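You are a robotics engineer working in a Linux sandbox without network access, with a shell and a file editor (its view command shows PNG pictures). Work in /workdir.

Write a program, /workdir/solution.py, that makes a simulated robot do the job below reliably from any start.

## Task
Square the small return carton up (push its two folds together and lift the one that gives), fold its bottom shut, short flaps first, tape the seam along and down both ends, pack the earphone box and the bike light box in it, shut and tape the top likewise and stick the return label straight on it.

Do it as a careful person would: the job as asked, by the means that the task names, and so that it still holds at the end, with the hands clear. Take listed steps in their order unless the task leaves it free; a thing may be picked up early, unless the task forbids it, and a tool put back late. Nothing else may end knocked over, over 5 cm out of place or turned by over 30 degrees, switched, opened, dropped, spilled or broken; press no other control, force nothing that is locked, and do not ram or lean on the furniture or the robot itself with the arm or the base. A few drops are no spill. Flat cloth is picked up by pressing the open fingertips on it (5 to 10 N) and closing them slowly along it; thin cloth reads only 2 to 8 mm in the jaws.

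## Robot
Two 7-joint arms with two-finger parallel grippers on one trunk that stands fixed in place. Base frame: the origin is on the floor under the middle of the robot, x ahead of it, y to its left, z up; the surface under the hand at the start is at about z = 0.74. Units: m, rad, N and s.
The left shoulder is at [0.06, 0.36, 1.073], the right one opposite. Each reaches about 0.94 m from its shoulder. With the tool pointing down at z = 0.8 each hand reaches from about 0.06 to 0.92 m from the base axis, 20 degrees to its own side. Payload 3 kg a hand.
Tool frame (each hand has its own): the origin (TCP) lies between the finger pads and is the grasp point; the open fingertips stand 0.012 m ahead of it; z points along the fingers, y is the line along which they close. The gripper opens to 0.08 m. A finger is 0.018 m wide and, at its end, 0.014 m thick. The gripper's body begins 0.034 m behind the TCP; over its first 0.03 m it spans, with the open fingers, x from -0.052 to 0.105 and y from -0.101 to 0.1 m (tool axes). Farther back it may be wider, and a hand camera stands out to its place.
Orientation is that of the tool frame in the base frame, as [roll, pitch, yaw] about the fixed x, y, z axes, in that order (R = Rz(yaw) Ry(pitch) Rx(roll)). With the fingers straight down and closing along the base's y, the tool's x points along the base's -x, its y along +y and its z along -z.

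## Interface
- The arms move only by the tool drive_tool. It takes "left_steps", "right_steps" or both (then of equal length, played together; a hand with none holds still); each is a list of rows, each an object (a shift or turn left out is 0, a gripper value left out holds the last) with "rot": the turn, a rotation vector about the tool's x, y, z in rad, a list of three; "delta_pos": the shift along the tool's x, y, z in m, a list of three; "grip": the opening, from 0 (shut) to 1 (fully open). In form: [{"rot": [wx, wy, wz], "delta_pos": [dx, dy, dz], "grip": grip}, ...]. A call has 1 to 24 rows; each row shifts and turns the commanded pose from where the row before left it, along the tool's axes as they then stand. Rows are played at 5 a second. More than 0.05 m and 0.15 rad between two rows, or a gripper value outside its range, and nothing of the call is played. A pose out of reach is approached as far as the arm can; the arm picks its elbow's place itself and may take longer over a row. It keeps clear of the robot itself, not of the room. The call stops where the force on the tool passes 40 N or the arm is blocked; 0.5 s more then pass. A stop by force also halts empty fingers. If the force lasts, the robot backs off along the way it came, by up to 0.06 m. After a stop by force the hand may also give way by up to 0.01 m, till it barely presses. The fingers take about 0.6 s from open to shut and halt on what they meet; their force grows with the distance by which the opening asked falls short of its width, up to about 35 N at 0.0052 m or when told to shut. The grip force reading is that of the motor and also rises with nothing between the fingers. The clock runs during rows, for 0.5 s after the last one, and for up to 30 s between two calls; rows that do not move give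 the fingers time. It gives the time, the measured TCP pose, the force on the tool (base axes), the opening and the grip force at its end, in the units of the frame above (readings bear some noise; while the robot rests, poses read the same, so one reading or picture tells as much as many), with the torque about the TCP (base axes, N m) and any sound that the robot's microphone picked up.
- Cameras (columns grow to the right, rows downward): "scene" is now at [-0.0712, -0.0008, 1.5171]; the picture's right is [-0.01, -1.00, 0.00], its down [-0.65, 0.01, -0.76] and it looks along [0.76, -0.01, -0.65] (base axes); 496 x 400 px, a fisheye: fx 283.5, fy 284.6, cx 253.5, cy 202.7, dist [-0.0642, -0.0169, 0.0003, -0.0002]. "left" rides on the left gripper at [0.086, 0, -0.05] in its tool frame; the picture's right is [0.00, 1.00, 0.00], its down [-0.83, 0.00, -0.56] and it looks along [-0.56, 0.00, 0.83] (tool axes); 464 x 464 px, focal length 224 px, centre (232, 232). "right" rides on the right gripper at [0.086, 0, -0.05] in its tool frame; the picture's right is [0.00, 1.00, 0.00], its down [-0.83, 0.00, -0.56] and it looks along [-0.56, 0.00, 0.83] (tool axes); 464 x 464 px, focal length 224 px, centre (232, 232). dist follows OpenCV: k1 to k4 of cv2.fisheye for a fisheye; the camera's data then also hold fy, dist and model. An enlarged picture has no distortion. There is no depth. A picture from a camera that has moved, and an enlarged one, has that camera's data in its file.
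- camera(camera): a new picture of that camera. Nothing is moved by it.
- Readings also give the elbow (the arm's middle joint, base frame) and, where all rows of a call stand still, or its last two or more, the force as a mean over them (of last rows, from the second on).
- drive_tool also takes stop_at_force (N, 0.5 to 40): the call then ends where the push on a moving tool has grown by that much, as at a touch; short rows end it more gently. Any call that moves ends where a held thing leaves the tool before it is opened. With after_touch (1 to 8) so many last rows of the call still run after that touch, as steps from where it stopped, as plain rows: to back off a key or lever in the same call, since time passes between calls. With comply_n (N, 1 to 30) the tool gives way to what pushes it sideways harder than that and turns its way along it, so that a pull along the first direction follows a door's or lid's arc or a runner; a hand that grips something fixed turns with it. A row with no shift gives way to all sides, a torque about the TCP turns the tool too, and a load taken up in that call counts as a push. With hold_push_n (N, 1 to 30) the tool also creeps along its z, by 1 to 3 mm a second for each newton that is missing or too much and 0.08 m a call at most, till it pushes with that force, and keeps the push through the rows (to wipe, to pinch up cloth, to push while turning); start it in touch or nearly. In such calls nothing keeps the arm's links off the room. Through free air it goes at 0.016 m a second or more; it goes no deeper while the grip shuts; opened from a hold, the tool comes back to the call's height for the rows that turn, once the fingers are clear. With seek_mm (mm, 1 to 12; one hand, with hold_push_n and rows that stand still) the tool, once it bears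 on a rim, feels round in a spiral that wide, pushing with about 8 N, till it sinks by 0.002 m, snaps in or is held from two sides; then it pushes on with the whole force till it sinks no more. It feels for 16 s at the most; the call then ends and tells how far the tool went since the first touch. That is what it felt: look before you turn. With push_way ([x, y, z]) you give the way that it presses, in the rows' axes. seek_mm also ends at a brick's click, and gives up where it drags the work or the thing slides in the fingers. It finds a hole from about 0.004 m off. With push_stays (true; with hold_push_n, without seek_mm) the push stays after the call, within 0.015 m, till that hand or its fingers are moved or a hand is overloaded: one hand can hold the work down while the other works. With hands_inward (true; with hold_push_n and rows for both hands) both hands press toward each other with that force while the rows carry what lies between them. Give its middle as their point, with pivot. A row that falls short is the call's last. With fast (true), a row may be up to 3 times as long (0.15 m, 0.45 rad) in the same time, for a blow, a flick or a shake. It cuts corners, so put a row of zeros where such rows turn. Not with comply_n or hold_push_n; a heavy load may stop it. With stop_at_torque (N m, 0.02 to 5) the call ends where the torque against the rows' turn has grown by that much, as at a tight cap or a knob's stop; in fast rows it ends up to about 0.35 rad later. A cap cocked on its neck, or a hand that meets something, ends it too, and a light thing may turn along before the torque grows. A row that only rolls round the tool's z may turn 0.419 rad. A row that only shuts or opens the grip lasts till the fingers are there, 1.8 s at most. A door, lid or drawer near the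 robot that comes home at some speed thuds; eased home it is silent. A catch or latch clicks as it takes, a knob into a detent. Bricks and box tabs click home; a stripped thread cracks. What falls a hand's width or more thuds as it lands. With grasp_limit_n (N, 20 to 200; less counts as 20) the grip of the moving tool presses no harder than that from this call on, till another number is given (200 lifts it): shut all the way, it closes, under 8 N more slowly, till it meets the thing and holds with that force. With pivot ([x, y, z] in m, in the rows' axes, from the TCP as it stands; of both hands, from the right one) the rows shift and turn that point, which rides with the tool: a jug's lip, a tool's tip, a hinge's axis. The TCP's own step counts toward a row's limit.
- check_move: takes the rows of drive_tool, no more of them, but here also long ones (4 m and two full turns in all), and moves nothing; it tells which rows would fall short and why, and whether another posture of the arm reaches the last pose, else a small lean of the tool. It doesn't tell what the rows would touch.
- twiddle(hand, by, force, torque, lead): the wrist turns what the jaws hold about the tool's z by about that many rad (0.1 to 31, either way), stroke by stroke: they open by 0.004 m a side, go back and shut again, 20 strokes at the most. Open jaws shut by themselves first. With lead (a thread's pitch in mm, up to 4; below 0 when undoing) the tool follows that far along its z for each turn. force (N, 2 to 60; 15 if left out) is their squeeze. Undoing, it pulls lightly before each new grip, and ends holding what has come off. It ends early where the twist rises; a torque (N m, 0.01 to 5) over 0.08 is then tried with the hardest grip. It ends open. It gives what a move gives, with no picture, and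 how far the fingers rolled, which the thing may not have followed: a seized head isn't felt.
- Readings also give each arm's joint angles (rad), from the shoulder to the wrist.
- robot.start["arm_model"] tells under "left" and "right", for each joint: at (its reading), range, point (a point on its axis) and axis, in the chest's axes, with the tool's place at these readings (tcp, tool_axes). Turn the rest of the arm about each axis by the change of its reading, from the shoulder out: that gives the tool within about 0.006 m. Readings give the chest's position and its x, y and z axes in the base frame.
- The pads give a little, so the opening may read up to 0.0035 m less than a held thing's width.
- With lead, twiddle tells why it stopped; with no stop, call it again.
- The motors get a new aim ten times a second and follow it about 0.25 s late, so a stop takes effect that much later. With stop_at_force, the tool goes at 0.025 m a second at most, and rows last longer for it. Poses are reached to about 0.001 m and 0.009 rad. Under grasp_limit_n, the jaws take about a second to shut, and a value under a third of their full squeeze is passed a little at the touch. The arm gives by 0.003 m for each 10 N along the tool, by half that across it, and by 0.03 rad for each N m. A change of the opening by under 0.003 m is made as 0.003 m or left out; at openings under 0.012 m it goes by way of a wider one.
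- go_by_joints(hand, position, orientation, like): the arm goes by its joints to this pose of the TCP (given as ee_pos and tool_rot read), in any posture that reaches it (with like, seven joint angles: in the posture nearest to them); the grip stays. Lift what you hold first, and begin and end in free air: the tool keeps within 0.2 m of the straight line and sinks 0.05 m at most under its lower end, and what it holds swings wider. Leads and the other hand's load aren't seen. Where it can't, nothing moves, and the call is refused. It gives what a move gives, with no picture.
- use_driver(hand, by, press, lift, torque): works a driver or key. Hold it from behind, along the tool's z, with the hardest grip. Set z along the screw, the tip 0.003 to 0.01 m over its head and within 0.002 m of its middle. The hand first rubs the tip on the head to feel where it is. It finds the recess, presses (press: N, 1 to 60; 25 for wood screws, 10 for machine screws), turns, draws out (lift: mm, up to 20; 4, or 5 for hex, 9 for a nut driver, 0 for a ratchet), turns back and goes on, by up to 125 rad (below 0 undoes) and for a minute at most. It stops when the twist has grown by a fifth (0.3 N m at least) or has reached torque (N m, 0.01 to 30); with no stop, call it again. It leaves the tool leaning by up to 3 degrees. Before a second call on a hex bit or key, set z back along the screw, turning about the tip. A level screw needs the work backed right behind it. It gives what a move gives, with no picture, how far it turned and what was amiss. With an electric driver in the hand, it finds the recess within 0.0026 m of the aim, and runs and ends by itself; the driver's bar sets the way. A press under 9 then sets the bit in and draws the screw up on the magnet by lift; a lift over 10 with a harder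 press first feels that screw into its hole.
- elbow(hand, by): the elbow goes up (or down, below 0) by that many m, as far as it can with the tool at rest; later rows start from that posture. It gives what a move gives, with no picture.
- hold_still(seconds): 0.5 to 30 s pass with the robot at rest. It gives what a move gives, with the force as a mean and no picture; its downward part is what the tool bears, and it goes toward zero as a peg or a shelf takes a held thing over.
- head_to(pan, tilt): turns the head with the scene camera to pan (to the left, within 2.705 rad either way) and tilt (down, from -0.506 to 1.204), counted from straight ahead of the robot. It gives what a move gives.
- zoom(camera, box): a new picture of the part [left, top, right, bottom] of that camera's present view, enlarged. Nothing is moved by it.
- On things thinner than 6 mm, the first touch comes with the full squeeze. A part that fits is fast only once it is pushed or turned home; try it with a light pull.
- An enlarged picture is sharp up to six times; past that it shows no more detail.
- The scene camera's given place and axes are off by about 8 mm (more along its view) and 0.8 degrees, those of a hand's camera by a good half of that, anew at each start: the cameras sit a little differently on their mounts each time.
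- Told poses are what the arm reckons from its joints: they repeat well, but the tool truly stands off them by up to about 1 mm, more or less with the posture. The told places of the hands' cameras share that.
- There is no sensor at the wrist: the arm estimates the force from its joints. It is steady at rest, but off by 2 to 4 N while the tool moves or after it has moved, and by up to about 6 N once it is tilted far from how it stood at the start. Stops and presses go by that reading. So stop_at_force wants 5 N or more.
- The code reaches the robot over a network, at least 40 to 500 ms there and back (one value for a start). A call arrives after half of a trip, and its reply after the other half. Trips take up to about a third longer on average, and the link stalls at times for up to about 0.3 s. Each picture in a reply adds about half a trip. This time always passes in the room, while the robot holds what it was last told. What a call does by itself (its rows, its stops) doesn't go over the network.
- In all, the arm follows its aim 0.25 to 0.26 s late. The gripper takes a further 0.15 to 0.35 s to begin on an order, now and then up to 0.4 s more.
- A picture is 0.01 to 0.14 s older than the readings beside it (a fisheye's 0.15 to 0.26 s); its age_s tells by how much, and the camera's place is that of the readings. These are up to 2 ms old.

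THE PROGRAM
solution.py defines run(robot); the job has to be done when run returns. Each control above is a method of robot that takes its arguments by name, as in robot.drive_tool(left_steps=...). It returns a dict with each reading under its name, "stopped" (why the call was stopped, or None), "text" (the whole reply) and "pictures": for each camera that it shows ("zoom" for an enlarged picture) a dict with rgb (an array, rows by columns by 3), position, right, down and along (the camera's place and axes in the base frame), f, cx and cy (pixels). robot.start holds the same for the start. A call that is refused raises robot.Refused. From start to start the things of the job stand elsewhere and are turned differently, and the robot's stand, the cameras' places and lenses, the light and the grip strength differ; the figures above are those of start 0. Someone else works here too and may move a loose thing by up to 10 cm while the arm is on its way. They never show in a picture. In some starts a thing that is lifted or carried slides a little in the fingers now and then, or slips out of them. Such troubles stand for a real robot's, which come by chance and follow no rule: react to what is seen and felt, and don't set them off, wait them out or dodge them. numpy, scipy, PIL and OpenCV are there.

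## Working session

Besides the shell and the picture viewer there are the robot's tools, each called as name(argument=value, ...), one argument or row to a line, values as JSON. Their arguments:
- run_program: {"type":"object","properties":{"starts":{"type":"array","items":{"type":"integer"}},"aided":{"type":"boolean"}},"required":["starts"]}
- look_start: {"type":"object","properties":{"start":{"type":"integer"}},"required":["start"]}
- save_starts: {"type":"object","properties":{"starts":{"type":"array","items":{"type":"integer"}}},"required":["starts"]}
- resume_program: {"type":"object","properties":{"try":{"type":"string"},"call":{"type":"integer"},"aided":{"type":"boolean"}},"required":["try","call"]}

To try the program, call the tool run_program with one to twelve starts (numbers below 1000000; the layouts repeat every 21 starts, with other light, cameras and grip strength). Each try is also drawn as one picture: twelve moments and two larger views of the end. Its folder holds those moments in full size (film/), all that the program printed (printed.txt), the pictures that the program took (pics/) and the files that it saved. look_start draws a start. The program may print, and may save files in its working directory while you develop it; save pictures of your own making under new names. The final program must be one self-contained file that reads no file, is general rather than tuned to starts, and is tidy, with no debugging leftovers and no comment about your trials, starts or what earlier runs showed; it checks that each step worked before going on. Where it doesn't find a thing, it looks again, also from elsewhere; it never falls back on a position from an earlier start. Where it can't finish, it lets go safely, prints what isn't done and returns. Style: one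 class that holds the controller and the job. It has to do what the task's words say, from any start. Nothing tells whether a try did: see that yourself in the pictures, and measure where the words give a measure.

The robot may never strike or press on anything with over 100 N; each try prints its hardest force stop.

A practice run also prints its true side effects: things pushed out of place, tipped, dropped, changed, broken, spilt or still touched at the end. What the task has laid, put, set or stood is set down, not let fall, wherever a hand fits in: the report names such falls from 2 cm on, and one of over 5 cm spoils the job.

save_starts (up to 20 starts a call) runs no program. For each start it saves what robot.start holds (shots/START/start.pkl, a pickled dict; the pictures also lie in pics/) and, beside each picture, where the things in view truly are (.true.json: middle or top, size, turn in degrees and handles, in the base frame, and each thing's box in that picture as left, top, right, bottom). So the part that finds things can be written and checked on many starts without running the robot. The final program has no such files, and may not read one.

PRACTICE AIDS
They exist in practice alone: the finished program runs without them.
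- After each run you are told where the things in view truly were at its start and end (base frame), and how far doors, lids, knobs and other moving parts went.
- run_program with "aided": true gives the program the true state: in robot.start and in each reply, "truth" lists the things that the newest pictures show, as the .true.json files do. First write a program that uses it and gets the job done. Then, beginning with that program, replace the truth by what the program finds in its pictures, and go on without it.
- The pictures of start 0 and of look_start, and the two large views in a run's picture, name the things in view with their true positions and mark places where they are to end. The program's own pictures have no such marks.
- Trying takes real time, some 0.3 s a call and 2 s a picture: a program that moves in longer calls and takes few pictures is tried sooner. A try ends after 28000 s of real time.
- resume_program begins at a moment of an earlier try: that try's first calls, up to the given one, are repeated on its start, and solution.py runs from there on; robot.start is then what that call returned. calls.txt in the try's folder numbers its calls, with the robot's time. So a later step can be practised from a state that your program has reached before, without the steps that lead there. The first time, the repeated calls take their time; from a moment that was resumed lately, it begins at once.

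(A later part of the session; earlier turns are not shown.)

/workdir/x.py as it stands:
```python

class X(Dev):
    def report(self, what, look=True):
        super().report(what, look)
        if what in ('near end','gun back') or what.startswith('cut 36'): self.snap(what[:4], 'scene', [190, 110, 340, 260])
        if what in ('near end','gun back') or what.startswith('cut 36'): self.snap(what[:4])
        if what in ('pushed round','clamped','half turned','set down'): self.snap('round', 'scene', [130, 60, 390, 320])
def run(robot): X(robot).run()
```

```bash
cd /workdir && ls && wc -l job.py dev.py x.py && cat job.py
```

```text
base.py
dev.py
el.sh
exp.py
exp0.py
job.py
kin.py
last.sh
lg.sh
lr.sh
mk.sh
mk2.py
mont.py
pics
runs
shots
solution.py
sq.py
start0
tmp
vis.py
x.py
  782 job.py
  117 dev.py
    8 x.py
  907 total
"""Builds, packs, tapes and labels the small return carton with two arms."""
import numpy as np
import cv2
from scipy.spatial.transform import Rotation

HANDS = ('left', 'right')
SIDE = {'left': 1, 'right': -1}
HOME = {'left': [-0.13, -0.36, 0.0, 2.25, 0.0, 1.27, -0.13], 'right': [0.33, -0.37, -0.17, 2.25, -0.06, 1.27, 0.18]}
TABLE = 0.74
HALF_L, HALF_W, WALL, FLAP, CARD = 0.11, 0.075, 0.096, 0.076, 0.0035
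RIM_UPSIDE_DOWN = TABLE + FLAP + WALL
RIM_UPRIGHT = TABLE + CARD + WALL
TIP = 0.012
BOXES = {'earphone box': (0.054, 0.088, 0.034), 'bike light box': (0.046, 0.115, 0.040)}
GUN_GRIP = np.array([-0.051, -0.017, TABLE + 0.029])
UPRIGHT = np.array([[0.0, 1, 0], [0, 0, 1], [1, 0, 0]])
ROLLER = np.array([-0.191, -0.0345, 0.0])
ROLLER_R = 0.011
TAIL = 0.062


def vec(*values):
    return np.array(values, float)


def sin(degrees):
    return np.sin(np.radians(degrees))


def cos(degrees):
    return np.cos(np.radians(degrees))


def rx(degrees):
    return Rotation.from_euler('x', degrees, degrees=True).as_matrix()


def ry(degrees):
    return Rotation.from_euler('y', degrees, degrees=True).as_matrix()


def rz(degrees):
    return Rotation.from_euler('z', degrees, degrees=True).as_matrix()


def wrap(angle, period=360.0, middle=0.0):
    return (angle - middle + period / 2) % period - period / 2 + middle


def down(camera_side, tilt=0.0):
    """Fingers down, the hand camera toward an azimuth and raised by a tilt."""
    return rz(camera_side) @ np.diag([1.0, -1.0, -1.0]) @ ry(tilt)


def up(height):
    return vec(0, 0, height)


class Trouble(Exception):
    """A step did not work."""


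class Place:
    """A frame on the table: a point and a turn about the vertical."""

    def __init__(self, x, y, yaw, z=0.0):
        self.origin, self.yaw, self.axes = vec(x, y, z), yaw, rz(yaw)

    def point(self, p):
        return self.origin + np.asarray(p, float) @ self.axes.T

    def local(self, p):
        return (np.asarray(p, float) - self.origin) @ self.axes

    def pose(self, p, axes, opening=None):
        return self.point(p), self.axes @ axes, opening


class Job:
    def __init__(self, robot):
        self.robot = robot
        self.now = robot.start
        self.aim = {hand: (self.position(hand), self.axes(hand)) for hand in HANDS}
        self.heard = ''
        self.boxes = {}
        self.flat = self.carton = self.gun = self.label = None
        self.rim = RIM_UPSIDE_DOWN
        self.long_flaps = 0.0
        self.gun_turn, self.roller_in_hand, self.idle_load = np.eye(3), ROLLER, np.zeros(4)
        self.front = 1

    # ---------------------------------------------------------------- motion

    def position(self, hand):
        return np.array(self.now[hand + '_ee_pos'], float)

    def axes(self, hand):
        return Rotation.from_euler('xyz', self.now[hand + '_tool_rot']).as_matrix()

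    def force(self, hand):
        return np.array(self.now.get(hand + '_mean force') or self.now[hand + '_ft_force'], float)

    def opening(self, hand):
        return self.now[hand + '_grip_width']

    def note(self, reply):
        self.now = reply
        self.heard += ' '.join(line for line in reply['text'].splitlines() if line.startswith('heard'))
        return reply

    def resync(self, hand):
        self.aim[hand] = (self.position(hand), self.axes(hand))

    def plan(self, paths, step, turn):
        """Cuts way points (position, axes, opening) into rows; also gives the aim after each row."""
        rows, aims = {hand: [] for hand in paths}, {hand: [] for hand in paths}
        last = {hand: self.aim[hand] for hand in paths}
        for k in range(max(len(path) for path in paths.values())):
            legs, count = {}, 1
            for hand, path in paths.items():
                p, axes, opening = (tuple(path[min(k, len(path) - 1)]) + (None, None))[:3]
                shift = (last[hand][0] if p is None else p) - last[hand][0]
                spin = np.zeros(3) if axes is None else Rotation.from_matrix(last[hand][1].T @ axes).as_rotvec()
                legs[hand] = shift, spin, opening
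                count = max(count, int(np.ceil(max(np.linalg.norm(shift) / step, np.linalg.norm(spin) / turn) - 1e-6)))
            for hand, (shift, spin, opening) in legs.items():
                for _ in range(count):
                    p, axes = last[hand]
                    row = {'delta_pos': (axes.T @ shift / count).tolist(), 'rot': (spin / count).tolist()}
                    if opening is not None:
                        row['grip'] = float(np.clip(opening / 0.08, 0, 1))
                    last[hand] = p + shift / count, axes @ Rotation.from_rotvec(spin / count).as_matrix()
                    rows[hand].append(row)
                    aims[hand].append(last[hand])
        return rows, aims

    def move(self, left=None, right=None, step=0.04, turn=0.14, rest=0, **options):
        """Moves one hand or both through way points. A row that falls short is made up for once."""
        paths = {hand: way if isinstance(way, list) else [way]
                 for hand, way in zip(HANDS, (left, right)) if way is not None}
        rows, aims = self.plan(paths, step, turn)
        for hand in paths:
            rows[hand] += [{'delta_pos': [0.0, 0.0, 0.0]}] * rest
            aims[hand] += aims[hand][-1:] * rest
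        total = len(next(iter(rows.values())))
        size = -(-total // -(-total // 24))
        for first in range(0, total, size):
            steps = {hand + '_steps': rows[hand][first:first + size] for hand in paths}
            reply = self.note(self.robot.drive_tool(**steps, **options))
            short = [hand for hand in paths if hand + ' hand out of reach' in reply['text']]
            for hand in paths:
                self.aim[hand] = aims[hand][min(first + size, total) - 1]
                if reply['stopped'] or hand in short:
                    self.resync(hand)
            if reply['stopped']:
                raise Trouble(reply['stopped'])
            if short:
                miss = max(np.linalg.norm(self.position(hand) - aims[hand][-1][0]) for hand in short)
                if miss > 0.01:
                    raise Trouble('the %s hand cannot reach its aim' % short[0])
                return

    @staticmethod
    def through(ways):
        return {hand: [way[hand] for way in ways] for hand in HANDS}

    def go(self, hand, *ways, **options):
        self.move(**{hand: list(ways)}, **options)

    def shift(self, hand, by, **options):
        self.go(hand, (self.aim[hand][0] + by,), **options)

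    def jump(self, hand, pose, like):
        """Goes to a pose by the joints, in the posture nearest to the given one."""
        turn = Rotation.from_matrix(pose[1] @ ry(1e-3)).as_euler('xyz')
        reply = self.note(self.robot.go_by_joints(hand=hand, position=pose[0].tolist(),
                                                  orientation=turn.tolist(), like=list(like)))
        self.resync(hand)
        if reply['stopped']:
            raise Trouble(reply['stopped'])

    def grip(self, hand, opening, limit=None):
        options = {} if limit is None else {'grasp_limit_n': limit}
        self.note(self.robot.drive_tool(**{hand + '_steps': [{'grip': opening / 0.08}]}, **options))

    def wait(self, seconds):
        self.note(self.robot.hold_still(seconds=seconds))

    @staticmethod
    def parked(hand, camera_side=180):
        return vec(0.5, 0.3 * SIDE[hand], 1.16), down(camera_side)

    def park(self, *hands):
        """Takes hands straight up and then out of the head camera's view of the table."""
        paths = {}
        for hand in hands:
            p = self.aim[hand][0]
            paths[hand] = [(vec(p[0], p[1], max(p[2], self.rim + 0.11)),), self.parked(hand)]
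        self.move(**paths)
        for hand in hands:
            if abs(self.now[hand + '_joint angles'][2] - HOME[hand][2]) > 0.15:
                self.jump(hand, self.parked(hand), HOME[hand])

    def let_go(self):
        """Opens the hands, draws them back along their fingers and parks them."""
        for hand in HANDS:
            self.resync(hand)
            p, axes = self.aim[hand]
            if np.linalg.norm(p - self.parked(hand)[0]) < 0.01:
                continue
            self.grip(hand, min(0.08, self.opening(hand) + 0.03))
            back = p - 0.06 * axes[:, 2]
            self.go(hand, (back,), (vec(back[0], back[1], max(back[2], 1.04)),), step=0.025)
            self.jump(hand, self.parked(hand), HOME[hand])

    def persist(self, action, *args, tries=4):
        """Does something; after a mishap it lets go and begins again."""
        for _ in range(tries - 1):
            try:
                return action(*args)
            except Trouble as trouble:
                print('once more, because:', trouble)
                self.let_go()
        return action(*args)

    # ---------------------------------------------------------------- boxes

    def box_grip(self, name, tilt):
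        """The grip on a box from above, leaning as far as the reach needs; and the lean along the box."""
        box = self.boxes[name]
        away = box.origin[:2] - vec(0.06, 0.36)
        bearing = np.degrees(np.arctan2(away[1], away[0]))
        side = wrap(box.yaw, 180, bearing + 72)
        if tilt is None:
            lean = np.clip((np.linalg.norm(away) - 0.765) / 0.0042, 0, 28)
            tilt, across, depth = lean * cos(side - bearing), lean * sin(side - bearing), 0.008
        else:
            across, depth = 0.0, -0.001
        return box.point(up(TABLE + BOXES[name][2] - depth)), down(side, tilt) @ rx(-across), tilt

    def take_box(self, name, tilt=None):
        p, axes, tilt = self.box_grip(name, tilt)
        self.go('left', (vec(0.6, 0.36, 1.0), down(100), 0.08), (p - 0.1 * axes[:, 2] * vec(1, 1, 0) + up(0.1), axes))
        self.go('left', (p - 0.045 * axes[:, 2], axes), (p, axes), step=0.02, rest=1)
        self.grip('left', 0.0, limit=20)
        if abs(self.opening('left') - BOXES[name][0]) > 0.006:
            raise Trouble('the %s is not in the hand' % name)
        return p[2], tilt

    def set_aside(self, name):
        """Sets a box down to the left of where the carton is built, within easy reach."""
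        self.find_box(name)
        row = max(0.445, self.squaring_place().origin[1] + 0.33)
        box = self.boxes[name]
        if box.origin[1] > row - 0.03 and box.origin[0] < 0.79:
            return
        other = next(b.origin for n, b in self.boxes.items() if n != name)
        spots = [vec(x, row, 0) for x in (0.63, 0.76, 0.695, 0.80)]
        spot = next((s for s in spots if np.linalg.norm(s - other) > 0.125),
                    max(spots, key=lambda s: np.linalg.norm(s - other)))
        height, tilt = self.take_box(name)
        self.shift('left', up(0.02), step=0.01)
        self.shift('left', up(0.03) - 0.04 * self.aim['left'][1][:, 2] * vec(1, 1, 0), step=0.02)
        self.go('left', (spot + up(height + 0.05), down(90, tilt)))
        self.go('left', (spot + up(height + 0.001),), step=0.015, rest=1)
        self.grip('left', 0.08)
        self.shift('left', up(0.1))
        self.boxes[name] = Place(spot[0], spot[1], 90)
        self.park('left')
        self.report('staged ' + name)

    def clear_work_area(self):
        for name in sorted(BOXES, key=lambda n: self.boxes[n].origin[0]):
            self.persist(self.set_aside, name)

    # ---------------------------------------------------------------- squaring

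    def squaring_place(self):
        return Place(0.655, max(0.035, self.gun.origin[1] + 0.32), 0)

    def work_place(self):
        y = np.clip(self.gun.origin[1] + 0.205, 0.0, 0.09)
        return Place(0.64 - 0.15 * y, y, -18)

    def slide_flat(self):
        """Presses on the flat carton with both hands and slides it square in front of the robot."""
        start, goal = self.flat, self.squaring_place()

        def hands(share, height, side_first=0.0):
            x, y, _ = start.origin + (goal.origin - start.origin) * vec(share, max(share, side_first), 0)
            place = Place(x, y, start.yaw + (goal.yaw - start.yaw) * share)
            return {hand: (place.point(vec(0, 0.125 * SIDE[hand], TABLE + 2 * CARD + TIP + height)),
                           down(90 * SIDE[hand]), 0.0) for hand in HANDS}

        self.move(**hands(0, 0.12))
        self.move(**hands(0, 0.015))
        self.move(**hands(0, -0.002), step=0.005, rest=2)
        self.report('pressing')
        ways = [hands(0, -0.002, 0.7 if goal.origin[1] > start.origin[1] else 0.0)]
        ways += [hands(k, -0.002, 0.7 if goal.origin[1] > start.origin[1] else 0.0) for k in np.linspace(0.2, 1, 5)]
        self.move(**self.through(ways), step=0.012, rest=1)
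        self.move(**hands(1, 0.06), step=0.02)
        self.flat = goal

    def square_up(self):
        """Pushes the two folds together, lifts the right one and bends the tube past square till it stays."""
        x, y, _ = self.flat.origin
        tube = min(y + HALF_W, 0.11)
        squeeze = 0.018

        def base(angle):
            return y + HALF_W + (tube - y - HALF_W) * np.clip((angle - 25) / 50, 0, 1)

        def right(angle, gap=0.0, height=0.0):
            hinge = vec(x, base(angle) - HALF_L - 2 * HALF_W * cos(angle), TABLE + CARD + 2 * HALF_W * sin(angle))
            return hinge + vec(0, -0.007 - gap, 0.0115 + height), down(-90, np.interp(angle, [84, 88], [-5, 0])), 0.055

        def left(angle, gap=0.0, height=0.0):
            lean = np.interp(angle, [0, 30, 85], [8, 16, 38])
            edge = vec(x, base(angle) + HALF_L + 0.0025 + gap, TABLE + height + np.interp(angle, [0, 40, 85], [0.003, 0.006, 0.028]))
            axes = down(90, -lean)
            return edge - axes @ vec(-0.009, 0, TIP), axes, 0.055

        def push(angle):
            return -np.interp(angle, [0, 8, 30, 50], [squeeze, squeeze, 0.004, 0.0]) / 2

        self.move(left=left(2, 0.012, 0.06), right=right(2, 0.012, 0.06))
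        self.move(left=left(2, 0.012), right=right(2, 0.012), step=0.02, rest=1)
        self.move(left=[left(2), left(2, push(2))], right=[right(2), right(2, push(2))], step=0.002, rest=1)
        self.report('squeezed')
        for angles in ([3, 4, 5, 6, 8, 10, 12, 15, 18], range(21, 52, 3), range(54, 85, 3)):
            self.move(left=[left(a, push(a)) for a in angles], right=[right(a, push(a)) for a in angles], rest=2)
            self.report('opened to %d' % angles[-1])
        self.move(right=right(88, 0.001, -0.0035), step=0.002, rest=2)
        self.report('pinned')
        self.move(left=left(85, 0.02, 0.002), step=0.003)
        self.move(left=[left(85, 0.05, 0.03), left(85, 0.12, 0.2), self.parked('left')])
        self.report('alone')
        self.move(right=[right(a, 0.002, -0.002) for a in range(90, 135, 4)], rest=2)
< truncated lines 368-497 >
... * max(0, turn - 50)) @ Rotation.from_rotvec(spin * turn, degrees=True).as_matrix() @ down(180)
            lean = np.hypot(*axes[:2, 2])
            height = max(-0.029 * axes[2, 2] + 0.006 * lean, -0.025 * axes[2, 2] + ROLLER_R * lean)
            poses.append((start + vec((0.68 - start[0]) * share, 0, TABLE + height + 0.001) - axes @ ROLLER, axes))
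        return poses

    def roller(self, x, z, slant):
        """The right hand's pose with the gun's roller over the seam; slant leans the handle to the robot."""
        axes = ry(-slant) @ UPRIGHT @ self.gun_turn.T
        return self.at(*(vec(x, 0, z) - axes @ self.roller_in_hand), axes)

    def take_gun(self):
        self.park('right')
        self.go('right', self.gun_grip(0.1, 0.05))
        self.go('right', self.gun_grip(0.03), self.gun_grip(), step=0.015, rest=1)
        self.grip('right', 0.0, limit=200)
        self.report('gun')
        if abs(self.opening('right') - 0.022) > 0.004:
            raise Trouble('the tape gun is not in the hand')
        raising = self.gun_raising()
        self.go('right', *raising, step=0.02, turn=0.1)
        self.shift('right', up(0.03), step=0.015)
        self.shift('right', up(0.09), step=0.03)
        self.report('raised')

    def put_gun_back(self):
        raising = self.gun_raising()
        p, axes = raising[-1]
        self.go('right', (p + up(0.12), axes), (p + up(0.02),), step=0.03, turn=0.12)
        self.go('right', *raising[::-1], self.gun_grip(), step=0.02, turn=0.1, rest=1)
        self.report('gun back')
        self.grip('right', 0.05)
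        self.shift('right', up(0.1))

    def load(self):
        """The force on the gun in the carton's axes, and its torque about the fingers."""
        return np.append(self.force('right') @ self.carton.axes, self.now['right_torque'] @ self.axes('right')[:, 2])

    def roll(self, spots, inward, push, depth, tries):
        """Rolls along one face through spots (x, z, slant), keeping up a push. Where no tape is heard to run, it
        goes back and presses harder. Gives the depth that the push needed, or None if the tape did not take."""
        across = inward[0] < 0
        give = 0.0017 if across else 0.0005

        def pose(spot, deep):
            return self.roller(*(vec(*spot[:2]) + deep * inward), spot[2])

        def missing():
            load = self.load() - self.idle_load
            return push - (load[3] / ROLLER[0] if across else -load[[0, 2]] @ inward)

        for _ in range(3 if across else 8):
            self.go('right', pose(spots[0], depth), step=0.004, rest=3)
            self.report('press %.4f %.1f' % (depth, push - missing()), False)
            if missing() < 0.15 * push:
                break
            depth += min(0.8 * give * missing(), 0.004)
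        for start, end in zip(spots, spots[1:]):
            for attempt in range(tries):
                if attempt:
                    self.go('right', pose(end, depth - 0.012), pose(start, depth - 0.012), step=0.006)
                    depth += 0.002
                    self.go('right', pose(start, depth), step=0.004, rest=1)
                self.heard = ''
                self.go('right', pose(end, depth), step=0.005, turn=0.05, rest=3)
                self.report('roll %s %.4f %.1f %s' % (np.round(end, 3), depth, push - missing(), self.heard), False)
                if 'rip' in self.heard:
                    depth += np.clip(0.5 * give * missing(), -0.001, 0.002)
                    break
            else:
                return None
        return depth

    def lay_strip(self, from_far_end):
        """Tapes up the far end, if the grip can press there, along the seam and down the near end, and cuts the
        strip. Tells whether the far end was taped."""
        wall, top = HALF_L + CARD + ROLLER_R, CARD + ROLLER_R

        def steady(y, z):
            axes = down(180) @ rx(50)
            return self.at(*(vec(0.03, y, CARD + z) - axes @ vec(0, -0.04, TIP)), axes, 0.08)

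        if from_far_end:
            self.go('left', self.at(-0.04, 0, 0.05, down(180), 0.08))
            self.go('left', self.at(-0.04, 0, TIP - 0.005, down(180)), step=0.008)
        else:
            self.go('left', steady(0.14, 0.1), steady(0.056, 0.015))
            self.go('left', steady(0.056, -0.009), step=0.005, rest=2)
        self.take_gun()
        first = HALF_L if from_far_end else -0.02
        far_end = from_far_end and self.now['right_finger_force'] > 28
        over = self.roller(wall + 0.02 if far_end else first, 0.04, 0 if far_end else -8)
        self.go('right', (over[0] + self.carton.axes @ vec(0, -0.16, 0), over[1]), over, step=0.03, turn=0.12, rest=3)
        self.idle_load = self.load()
        self.report('over')

        if far_end:
            self.go('right', self.roller(wall + 0.012, -TAIL, 6), step=0.02, rest=3)
            self.idle_load[3] = self.load()[3]
            depth = self.roll([(wall, z, 6) for z in np.linspace(-TAIL, 0, 5)], vec(-1, 0), 5.6, 0.006, 2)
            far_end = depth is not None
            if far_end:
                self.go('right', *[self.roller(wall - ROLLER_R + (ROLLER_R - depth) * cos(a), (top - 0.004) * sin(a), 6)
                                   for a in range(15, 91, 15)], step=0.003)
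            else:
                self.go('right', self.roller(wall + 0.004, top + 0.004, 6), self.roller(HALF_L, top + 0.004, 6), step=0.006)
        depth = 0.003
        if from_far_end:
            depth = self.roll([(HALF_L, top, 0), (0.085, top, -4), (0.055, top, -8)], vec(0, -1), 8, depth, 5)
            self.report('far part')
            if depth is None:
                raise Trouble('the tape does not take on the seam')
            self.shift('left', up(0.03), step=0.01)
            self.go('left', self.at(-0.04, 0.17, 0.06, down(180)), steady(0.14, 0.04), steady(0.056, 0.015), step=0.03)
            self.go('left', steady(0.056, -0.009), step=0.005, rest=2)
            self.report('steadied')
        spots = [(x, top, np.interp(x, [-0.05, 0.055], [6, -8])) for x in np.linspace(min(first, 0.055), -HALF_L + 0.004, 6 if from_far_end else 3)]
        depth = self.roll(spots, vec(0, -1), 8, depth, 5)
        self.report('top')
        if depth is None:
            raise Trouble('the tape does not take on the seam')
        self.go('right', *[self.roller(-HALF_L - 0.021 * sin(a), 0.02 * cos(a), 6 + a * 98 / 90) for a in range(0, 91, 10)],
                self.roller(-HALF_L - 0.021, -0.009, 104), step=0.005, rest=3)
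        self.idle_load = self.load()
        self.report('round')
        depth = self.roll([(-wall, z, 104) for z in (-0.009, -0.025, -0.042)], vec(1, 0), 6.5, depth, 3)
        if depth is None:
            raise Trouble('the tape does not take on the near end')
        self.heard = ''
        self.go('right', self.roller(-wall + depth, -TAIL, 104), step=0.005, rest=3)
        self.report('near end ' + self.heard)

        self.heard = ''
        for slant in (70, 55, 50, 45, 40, 35, 30):
            self.go('right', self.roller(-wall + depth - 0.002, -TAIL + 0.004, slant), rest=2)
            self.report('cut %d %s' % (slant, self.heard), False)
            if 'snap' in self.heard:
                break
        self.go('right', self.roller(-0.15, -TAIL + 0.004, 45), step=0.012)
        for x in (0.17, 0.19, 0.21, 0.23):
            if 'snap' in self.heard:
                break
            self.go('right', self.roller(-x, -TAIL + 0.004, 45), step=0.012, rest=2)
            self.report('away %g %s' % (x, self.heard), False)
        self.go('right', self.roller(-0.18, 0.05, 25), step=0.03)
        self.shift('left', up(0.04), step=0.015)
        self.move(left=[self.at(0.0, 0.22, 0.15, down(180)), self.parked('left')], right=self.roller(-0.1, 0.07, 0), step=0.03, turn=0.12)
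        self.go('right', (self.roller(-0.03, 0.07, 0)[0] + self.carton.axes @ vec(0, -0.15, 0),), step=0.03)
        self.put_gun_back()
        self.park('right')
        return far_end

    def turn_round(self):
        """Pushes the carton at opposite corners, twice by a quarter turn, so that its ends change places."""
        for spot in (vec(-HALF_L - CARD, 0.05, 0), vec(-0.05, -HALF_W - CARD, 0)):
            self.find_carton()
            start = self.carton
            outward = vec(-1, 0, 0) if abs(spot[0]) > HALF_L else vec(0, -1, 0)

            def both(turn, gap, height):
                place = Place(*start.origin[:2], start.yaw - turn, self.rim + height)
                normal = place.axes @ outward
                p = spot + outward * (0.013 * abs(normal[0]) + 0.009 * abs(normal[1]) + gap)
                return {hand: (place.point(p * SIDE[hand]), down(90 * SIDE[hand], -10), 0.0) for hand in HANDS}

            self.move(**both(0, 0.012, 0.09))
            self.move(**both(0, 0.012, -0.012), step=0.02)
            self.move(**self.through([both(a, 0, -0.012) for a in range(0, 91, 5)]), step=0.008, rest=1)
            self.report('pushed round')
            self.move(**self.through([both(90, 0.012, -0.012), both(90, 0.012, 0.09)]), step=0.015)
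            self.park(*HANDS)
            self.carton = Place(*start.origin[:2], start.yaw - 90)
        self.carton = Place(*self.carton.origin[:2], self.carton.yaw + 180)
        self.front = -self.front

    def tape_seam(self):
        if not self.lay_strip(True):
            self.turn_round()
            self.find_carton()
            self.find_gun()
            self.lay_strip(False)

    # ---------------------------------------------------------------- turning over and packing

    def turn_over(self):
        """Clamps the long walls between the fingertips of both hands and turns the carton end over end."""
        contact = 0.848
        offset = contact - (TABLE + FLAP + WALL / 2)
        start, goal = self.carton, self.work_place()

        def clamp(place, turn, middle, gap):
            slope = np.interp(turn, [0, 60, 120, 180], [12, 0, 0, -12])
            ways = {}
            for hand in HANDS:
                side = SIDE[hand]
                axes = down(90 * side, slope - 90)
                tip = vec(0, side * (HALF_W + CARD + gap + 0.009 * abs(sin(slope))), offset + 0.009 * np.sign(slope) * (1 - cos(slope)))
                ways[hand] = place.pose(up(middle) + ry(turn) @ (tip - TIP * axes[:, 2]), ry(turn) @ axes, 0.08)
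            return ways

        low, high, squeeze = TABLE + FLAP + WALL / 2, 0.925, -0.005
        self.move(**{hand: self.at(0, 0.2 * SIDE[hand], 0.12, down(90 * SIDE[hand], -25), 0.08) for hand in HANDS})
        self.move(**self.through([clamp(start, 0, low + 0.13, 0.05), clamp(start, 0, low, 0.012)]))
        self.move(**clamp(start, 0, low, squeeze), step=0.003, rest=2)
        self.report('clamped')
        self.move(**self.through([clamp(start, 0, low + 0.015, squeeze), clamp(goal, 0, high, squeeze)]), step=0.012, rest=2)
        self.report('lifted')
        self.move(**self.through([clamp(goal, a, high, squeeze) for a in range(5, 91, 5)]), rest=2)
        self.report('half turned')
        self.move(**self.through([clamp(goal, a, high, squeeze) for a in range(95, 181, 5)]), rest=2)
        self.report('turned')
        low = TABLE + CARD + WALL / 2
        self.move(**clamp(goal, 180, low + 0.015, squeeze), step=0.015)
        self.move(**clamp(goal, 180, low, squeeze), step=0.004, rest=2)
        self.report('set down')
        self.move(**clamp(goal, 180, low, 0.015), step=0.005)
        self.move(**self.through([clamp(goal, 180, low + 0.04, 0.03), clamp(goal, 180, 1.04, 0.1)]))
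        for hand in HANDS:
            self.jump(hand, self.parked(hand), HOME[hand])
        self.carton, self.rim, self.long_flaps = goal, RIM_UPRIGHT, 0.0

    def spread_long_flaps(self):
        """Bends both long flaps outward so that a hand fits into the carton."""
        def both(angle, gap=0.0, lift=0.0):
            ways = {}
            for hand in HANDS:
                axes = down(90 * SIDE[hand], -25)
                edge = vec(0, SIDE[hand] * (HALF_W + 0.058 * sin(angle) - gap), 0.058 * cos(angle) + lift)
                ways[hand] = self.at(*(edge - axes @ vec(0.009, 0, TIP)), axes, 0.05)
            return ways

        self.move(**both(0, 0.018, 0.08))
        self.move(**both(0, 0.018), step=0.02)
        ways = [both(a, np.interp(a, [0, 25], [0.008, 0])) for a in range(0, 56, 5)]
        self.move(**self.through(ways), rest=2)
        self.report('spread')
        self.wait(6)
        self.move(**both(15, 0.01), step=0.01)
        self.move(**both(15, 0.01, 0.08))
        self.long_flaps = -28.0
        self.park(*HANDS)

    def pack(self, name, floor):
        """Takes a box and sets it down in the middle of the carton, on what lies there."""
        tilt = 16
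        self.find_carton()
        self.find_box(name)
        self.take_box(name, tilt)
        self.shift('left', up(0.05), step=0.02)
        inside = floor + BOXES[name][2] + 0.006 - self.rim
        self.go('left', (vec(*self.aim['left'][0][:2] * vec(0.5, 1) + vec(0.32, 0), 0.98), down(90, tilt)),
                self.at(0, 0.001, 0.14, down(90, tilt)), step=0.03)
        self.go('left', self.at(0, 0.001, 0.05, down(90, tilt)), step=0.02, rest=2)
        self.report('entering')
        self.go('left', self.at(0, 0.001, inside, down(90, tilt)), step=0.008, rest=2)
        self.report('inside')
        self.grip('left', 0.075)
        self.go('left', self.at(0, 0.001, 0.13, down(90, tilt)), step=0.015)
        self.report('packed')
        return floor + BOXES[name][2]

    # ---------------------------------------------------------------- the job

    def report(self, what, look=True):
        pass

    def steps(self):
        def survey():
            self.park(*HANDS)
            self.find_things()

        def prepare():
            self.clear_work_area()
            self.find_flat()
            self.slide_flat()

        def square():
            self.find_flat()
            self.square_up()

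        def stand():
            self.find_tube()
            self.stand_up()

        def short():
            self.find_carton()
            self.fold_short_flaps()

        def long():
            self.find_carton()
            self.fold_long_flaps()

        def tape():
            self.find_carton()
            self.find_gun()
            self.tape_seam()

        def turn():
            self.find_carton()
            self.turn_over()

        def spread():
            self.find_carton()
            self.spread_long_flaps()

        def pack():
            floor = TABLE + CARD
            for name in BOXES:
                floor = self.persist(self.pack, name, floor)
            self.park('left')

        return [('survey', survey), ('prepare', prepare), ('square', square), ('stand', stand), ('short1', short),
                ('long1', long), ('tape1', tape), ('turn', turn), ('spread', spread), ('pack', pack),
                ('short2', short), ('long2', long), ('tape2', tape)]
```

```bash
cd /workdir && cat dev.py && cat x.py && cat mk2.py && cat lg.sh el.sh
```

```text
import pickle, traceback, time
from PIL import Image
np.set_printoptions(precision=4, suppress=True, linewidth=200)
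FIRST, LAST = 'survey', 'short1'
STATE = None


class Spy:
    def __init__(self, robot, dev): self._r, self._d, self.start, self.Refused = robot, dev, robot.start, robot.Refused
    def __getattr__(self, name):
        f = getattr(self._r, name)
        def call(**kw):
            d = self._d; r = f(**kw); d.calls += 1
            for t in r.get('truth') or []:
                d.truth[t['name'].replace('small return carton ', '').replace('small return ', '')] = dict(t, call=d.calls)
            print('###', d.calls, name, {k: (v if not k.endswith('steps') else len(v)) for k, v in kw.items()}, '\n', r['text'][:1500], file=d.text, flush=True)
            if 'right_elbow' in r: d.elbow = min(d.elbow, r['right_elbow'][1])
            for l in r['text'].split('\n'):
                if 'reach' in l or 'stopped' in l or 'thud' in l or 'left the' in l: d.log('   !!', d.calls, l[:260])
            return r
        return call


class Dev(Job):
    def __init__(self, robot):
        self.calls, self.truth, self.elbow, self.out = 0, {}, 0, open('log.txt', 'w'); self.text = open('text.txt', 'w')
        super().__init__(Spy(robot, self))
        for t in robot.start.get('truth') or []: self.truth[t['name'].replace('small return carton ', '').replace('small return ', '')] = dict(t, call=0)
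    def log(self, *a): print(*a, file=self.out, flush=True)
    def seen(self, cams=('scene',)):
        c = self.calls
        for cam in cams: self.pic = self.robot.camera(camera=cam)['pictures'][cam]
        return {k: t for k, t in self.truth.items() if t['call'] > c}
    def hunt(self, ok, cams=('scene', 'left', 'right')):
        c = self.calls
        for cam in cams + ('z1', 'z2', 'z3'):
            if cam[0] == 'z': self.robot.zoom(camera='scene', box={'z1': [170, 130, 340, 290], 'z2': [100, 150, 260, 290], 'z3': [280, 160, 420, 290]}[cam])
            else: self.robot.camera(camera=cam)
            T = {k: t for k, t in self.truth.items() if t['call'] > c}
            if ok(T): return T
        return T
    def true_carton(self, T):
        c = self.carton; rows = []; yaws = []
        for k, t in T.items():
            if k.endswith('flap'):
                p = c.local(t['pivot'])[:2]
                N = [vec(0, .075), vec(0, -.075)] if k.split()[0] in ('front', 'back') else [vec(.11, 0), vec(-.11, 0)]
                n = min(N, key=lambda n: np.linalg.norm(n - p)); rows.append((n, p))
                yaws.append((k.split()[0] in ('front', 'back'), wrap(np.degrees(np.arctan2(t['axis'][1], t['axis'][0])) - c.yaw, 90)))
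        if not rows: return None
        th = np.mean([y for l, y in yaws if l] or [y for l, y in yaws]); R = rz(th)[:2, :2]
        d = np.mean([p - R @ n for n, p in rows], 0)
        o = c.point(vec(*d, 0)); return Place(o[0], o[1], c.yaw + th)
    def report(self, what, look=True):
        s = f"[{self.now['clock']:.0f} #{self.calls}] {what}:"
        A = self.carton.axes if self.carton is not None and self.carton.yaw > -60 else np.eye(3)
        for h in HANDS:
            s += f" {h[0]} e{((self.position(h) - self.aim[h][0]) @ A * 1000).round(1)} F{(self.force(h) @ A).round(0)} w{self.opening(h) * 1000:.1f}"
        if self.opening('right') > 0.018 and self.now['right_finger_force'] > 10: s += f" T{(np.array(self.now['right_torque']) @ self.axes('right')).round(2)}"
        if look:
            T = self.seen()
            s += ' | ' + ' '.join(f"{k[0]}{k.split()[1][0]}={t['now']:g}" for k, t in sorted(T.items()) if 'now' in t and abs(t['now']) > 2.5 and k not in ('back wall', 'right wall'))
            if self.carton is not None and self.carton.yaw > -60:
                c = self.true_carton(T)
                if c: s += f" | d{(self.carton.local(c.origin)[:2] * 1000).round(1)} {c.yaw - self.carton.yaw:.1f}"
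            if 'inside' in T: s += f" in{T['inside'].get('top')}"
            if 'ack' in what or 'nside' in what or 'stag' in what: s += str([(T[k]['centre'], T[k]['yaw'], T[k]['tilt']) for k in BOXES if k in T])
        self.log(s)
    def snap(self, name, cam='right', box=None):
        r = self.robot.zoom(camera=cam, box=box) if box else self.robot.camera(camera=cam)
        p = list(r['pictures'].values())[0]; self.shots = getattr(self, 'shots', 0) + 1
        Image.fromarray(np.asarray(p['rgb'], np.uint8)).save(f'v{self.shots:02d}_{name}.png')
    def place(self, name, turn=0):
        t = self.truth[name]; return Place(t['centre'][0], t['centre'][1], t['yaw'] + turn)
    def find_things(self):
        self.log(sorted(self.hunt(lambda T: all(k in T for k in list(BOXES) + ['red tape gun']))))
        for n in BOXES: self.boxes[n] = self.place(n, 90)
        self.gun = self.place('red tape gun'); self.label = self.place('return label', 90)
    def find_box(self, name): self.hunt(lambda T: name in T); self.boxes[name] = self.place(name, 90)
    def find_gun(self): self.gun = self.place('red tape gun')
    def find_flat(self):
        self.hunt(lambda T: 'left wall' in T or 'back wall' in T); t = max((self.truth[k] for k in ('left wall', 'back wall')), key=lambda t: t['call'])
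        yaw = np.degrees(np.arctan2(-t['axis'][1], -t['axis'][0])); c = vec(*t['centre'][:2], 0) - rz(yaw) @ vec(0, 0.11 if 'left' in t['name'] else -0.075, 0)
        self.flat = Place(c[0], c[1], yaw); self.log('flat', c, yaw)
    def find_tube(self):
        self.hunt(lambda T: 'back wall' in T); t = self.truth['back wall']; self.log('tube', t['centre'], t['axis'], t['now'], self.carton.origin)
        self.carton = Place(t['centre'][0], t['centre'][1], -90)
    def find_carton(self):
        c = self.true_carton(self.hunt(lambda T: sum(k.endswith('flap') for k in T) >= 2)) or self.carton
        self.log('carton', c.origin, round(c.yaw, 1), 'moved', (self.carton.local(c.origin)[:2] * 1000).round(1)); self.carton = c
    def run(self):
        names = [n for n, _ in self.steps()]
        if FIRST != 'survey':
            st = pickle.loads(STATE)
            for k in ('flat', 'carton', 'gun', 'label'): setattr(self, k, st[k] and Place(*st[k]))
            self.boxes = {n: Place(*v) for n, v in st['boxes'].items()}
            self.truth = dict(st['truth'], **self.truth)
            self.rim, self.long_flaps, self.front = st['rim'], st['long_flaps'], st.get('front', 1); self.calls = st['calls']
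            self.aim = {h: (np.array(p), np.array(R)) for h, (p, R) in st['aim'].items()}
            self.wait(0.5)
        f = lambda p: p and (float(p.origin[0]), float(p.origin[1]), float(p.yaw))
        for n, step in self.steps()[names.index(FIRST):names.index(LAST) + 1]:
            self.log('=====', n, 'call', self.calls, 'clock', self.now['clock']); self.elbow = 0
            try: step()
            except Exception as e:
                self.log(traceback.format_exc()[-700:]); print('FAILED in', n, repr(e)[:200]); self.report('failed'); return
            self.wait(0.5)
            self.log('elbow', self.elbow, [np.round(self.now[h + '_joint angles'], 2) for h in HANDS])
            st = dict({k: f(getattr(self, k)) for k in ('flat', 'carton', 'gun', 'label')}, boxes={k: f(v) for k, v in self.boxes.items()}, truth={k: dict(t, call=0) for k, t in self.truth.items() if 'carton' not in t['name']}, rim=self.rim, front=self.front, long_flaps=self.long_flaps, calls=self.calls, aim={h: (p.tolist(), R.tolist()) for h, (p, R) in self.aim.items()})
            pickle.dump(st, open(f'after_{n}.pkl', 'wb'))
        self.report('end')


def run(robot):
    Dev(robot).run()

class X(Dev):
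    def report(self, what, look=True):
        super().report(what, look)
        if what in ('near end','gun back') or what.startswith('cut 36'): self.snap(what[:4], 'scene', [190, 110, 340, 260])
        if what in ('near end','gun back') or what.startswith('cut 36'): self.snap(what[:4])
        if what in ('pushed round','clamped','half turned','set down'): self.snap('round', 'scene', [130, 60, 390, 320])
def run(robot): X(robot).run()
import sys, pickle, re
first, last = sys.argv[1:3]
s = open('job.py').read() + open('dev.py').read().replace("FIRST, LAST = 'survey', 'short1'", f"FIRST, LAST = {first!r}, {last!r}")
if len(sys.argv) > 3:
    b = open(sys.argv[3], 'rb').read(); s = s.replace('STATE = None', 'STATE = %r' % b); print('resume at call', pickle.loads(b)['calls'])
import os
if os.environ.get('X'): s += open('x.py').read()
open('solution.py', 'w').write(s); compile(s, 'solution.py', 'exec')
#!/bin/bash
# lg.sh RUN_DIR FROM_STEP
sed -n "/= $2/,\$p" runs/$1/log.txt | grep -v "^  File\|^    [a-z~]\|^     \|not listed\|^Traceback\|^$" | sed -E 's/ +/ /g; s/\[ /[/g; s/ \]/]/g; s/\. / /g; s/\.\]/]/g; s/array//g' | cut -c1-${3:-200}
#!/bin/bash
# el.sh RUN FROM TO [hand]
H=${4:-right}
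awk -v a=$2 -v b=$3 -v H=$H '/^###/{c=$2;k=$3;seen=0} $0~H"_ee_pos"{p=$2$3$4} $0~H"_joint"{j=$3$4$5$6$7$8$9} $0~H"_elbow"{if(c>=a&&c<=b&&j!=lj){print c,substr(k,1,5),p,"el",$2$3$4,j};lj=j}' runs/$1/text.txt
```

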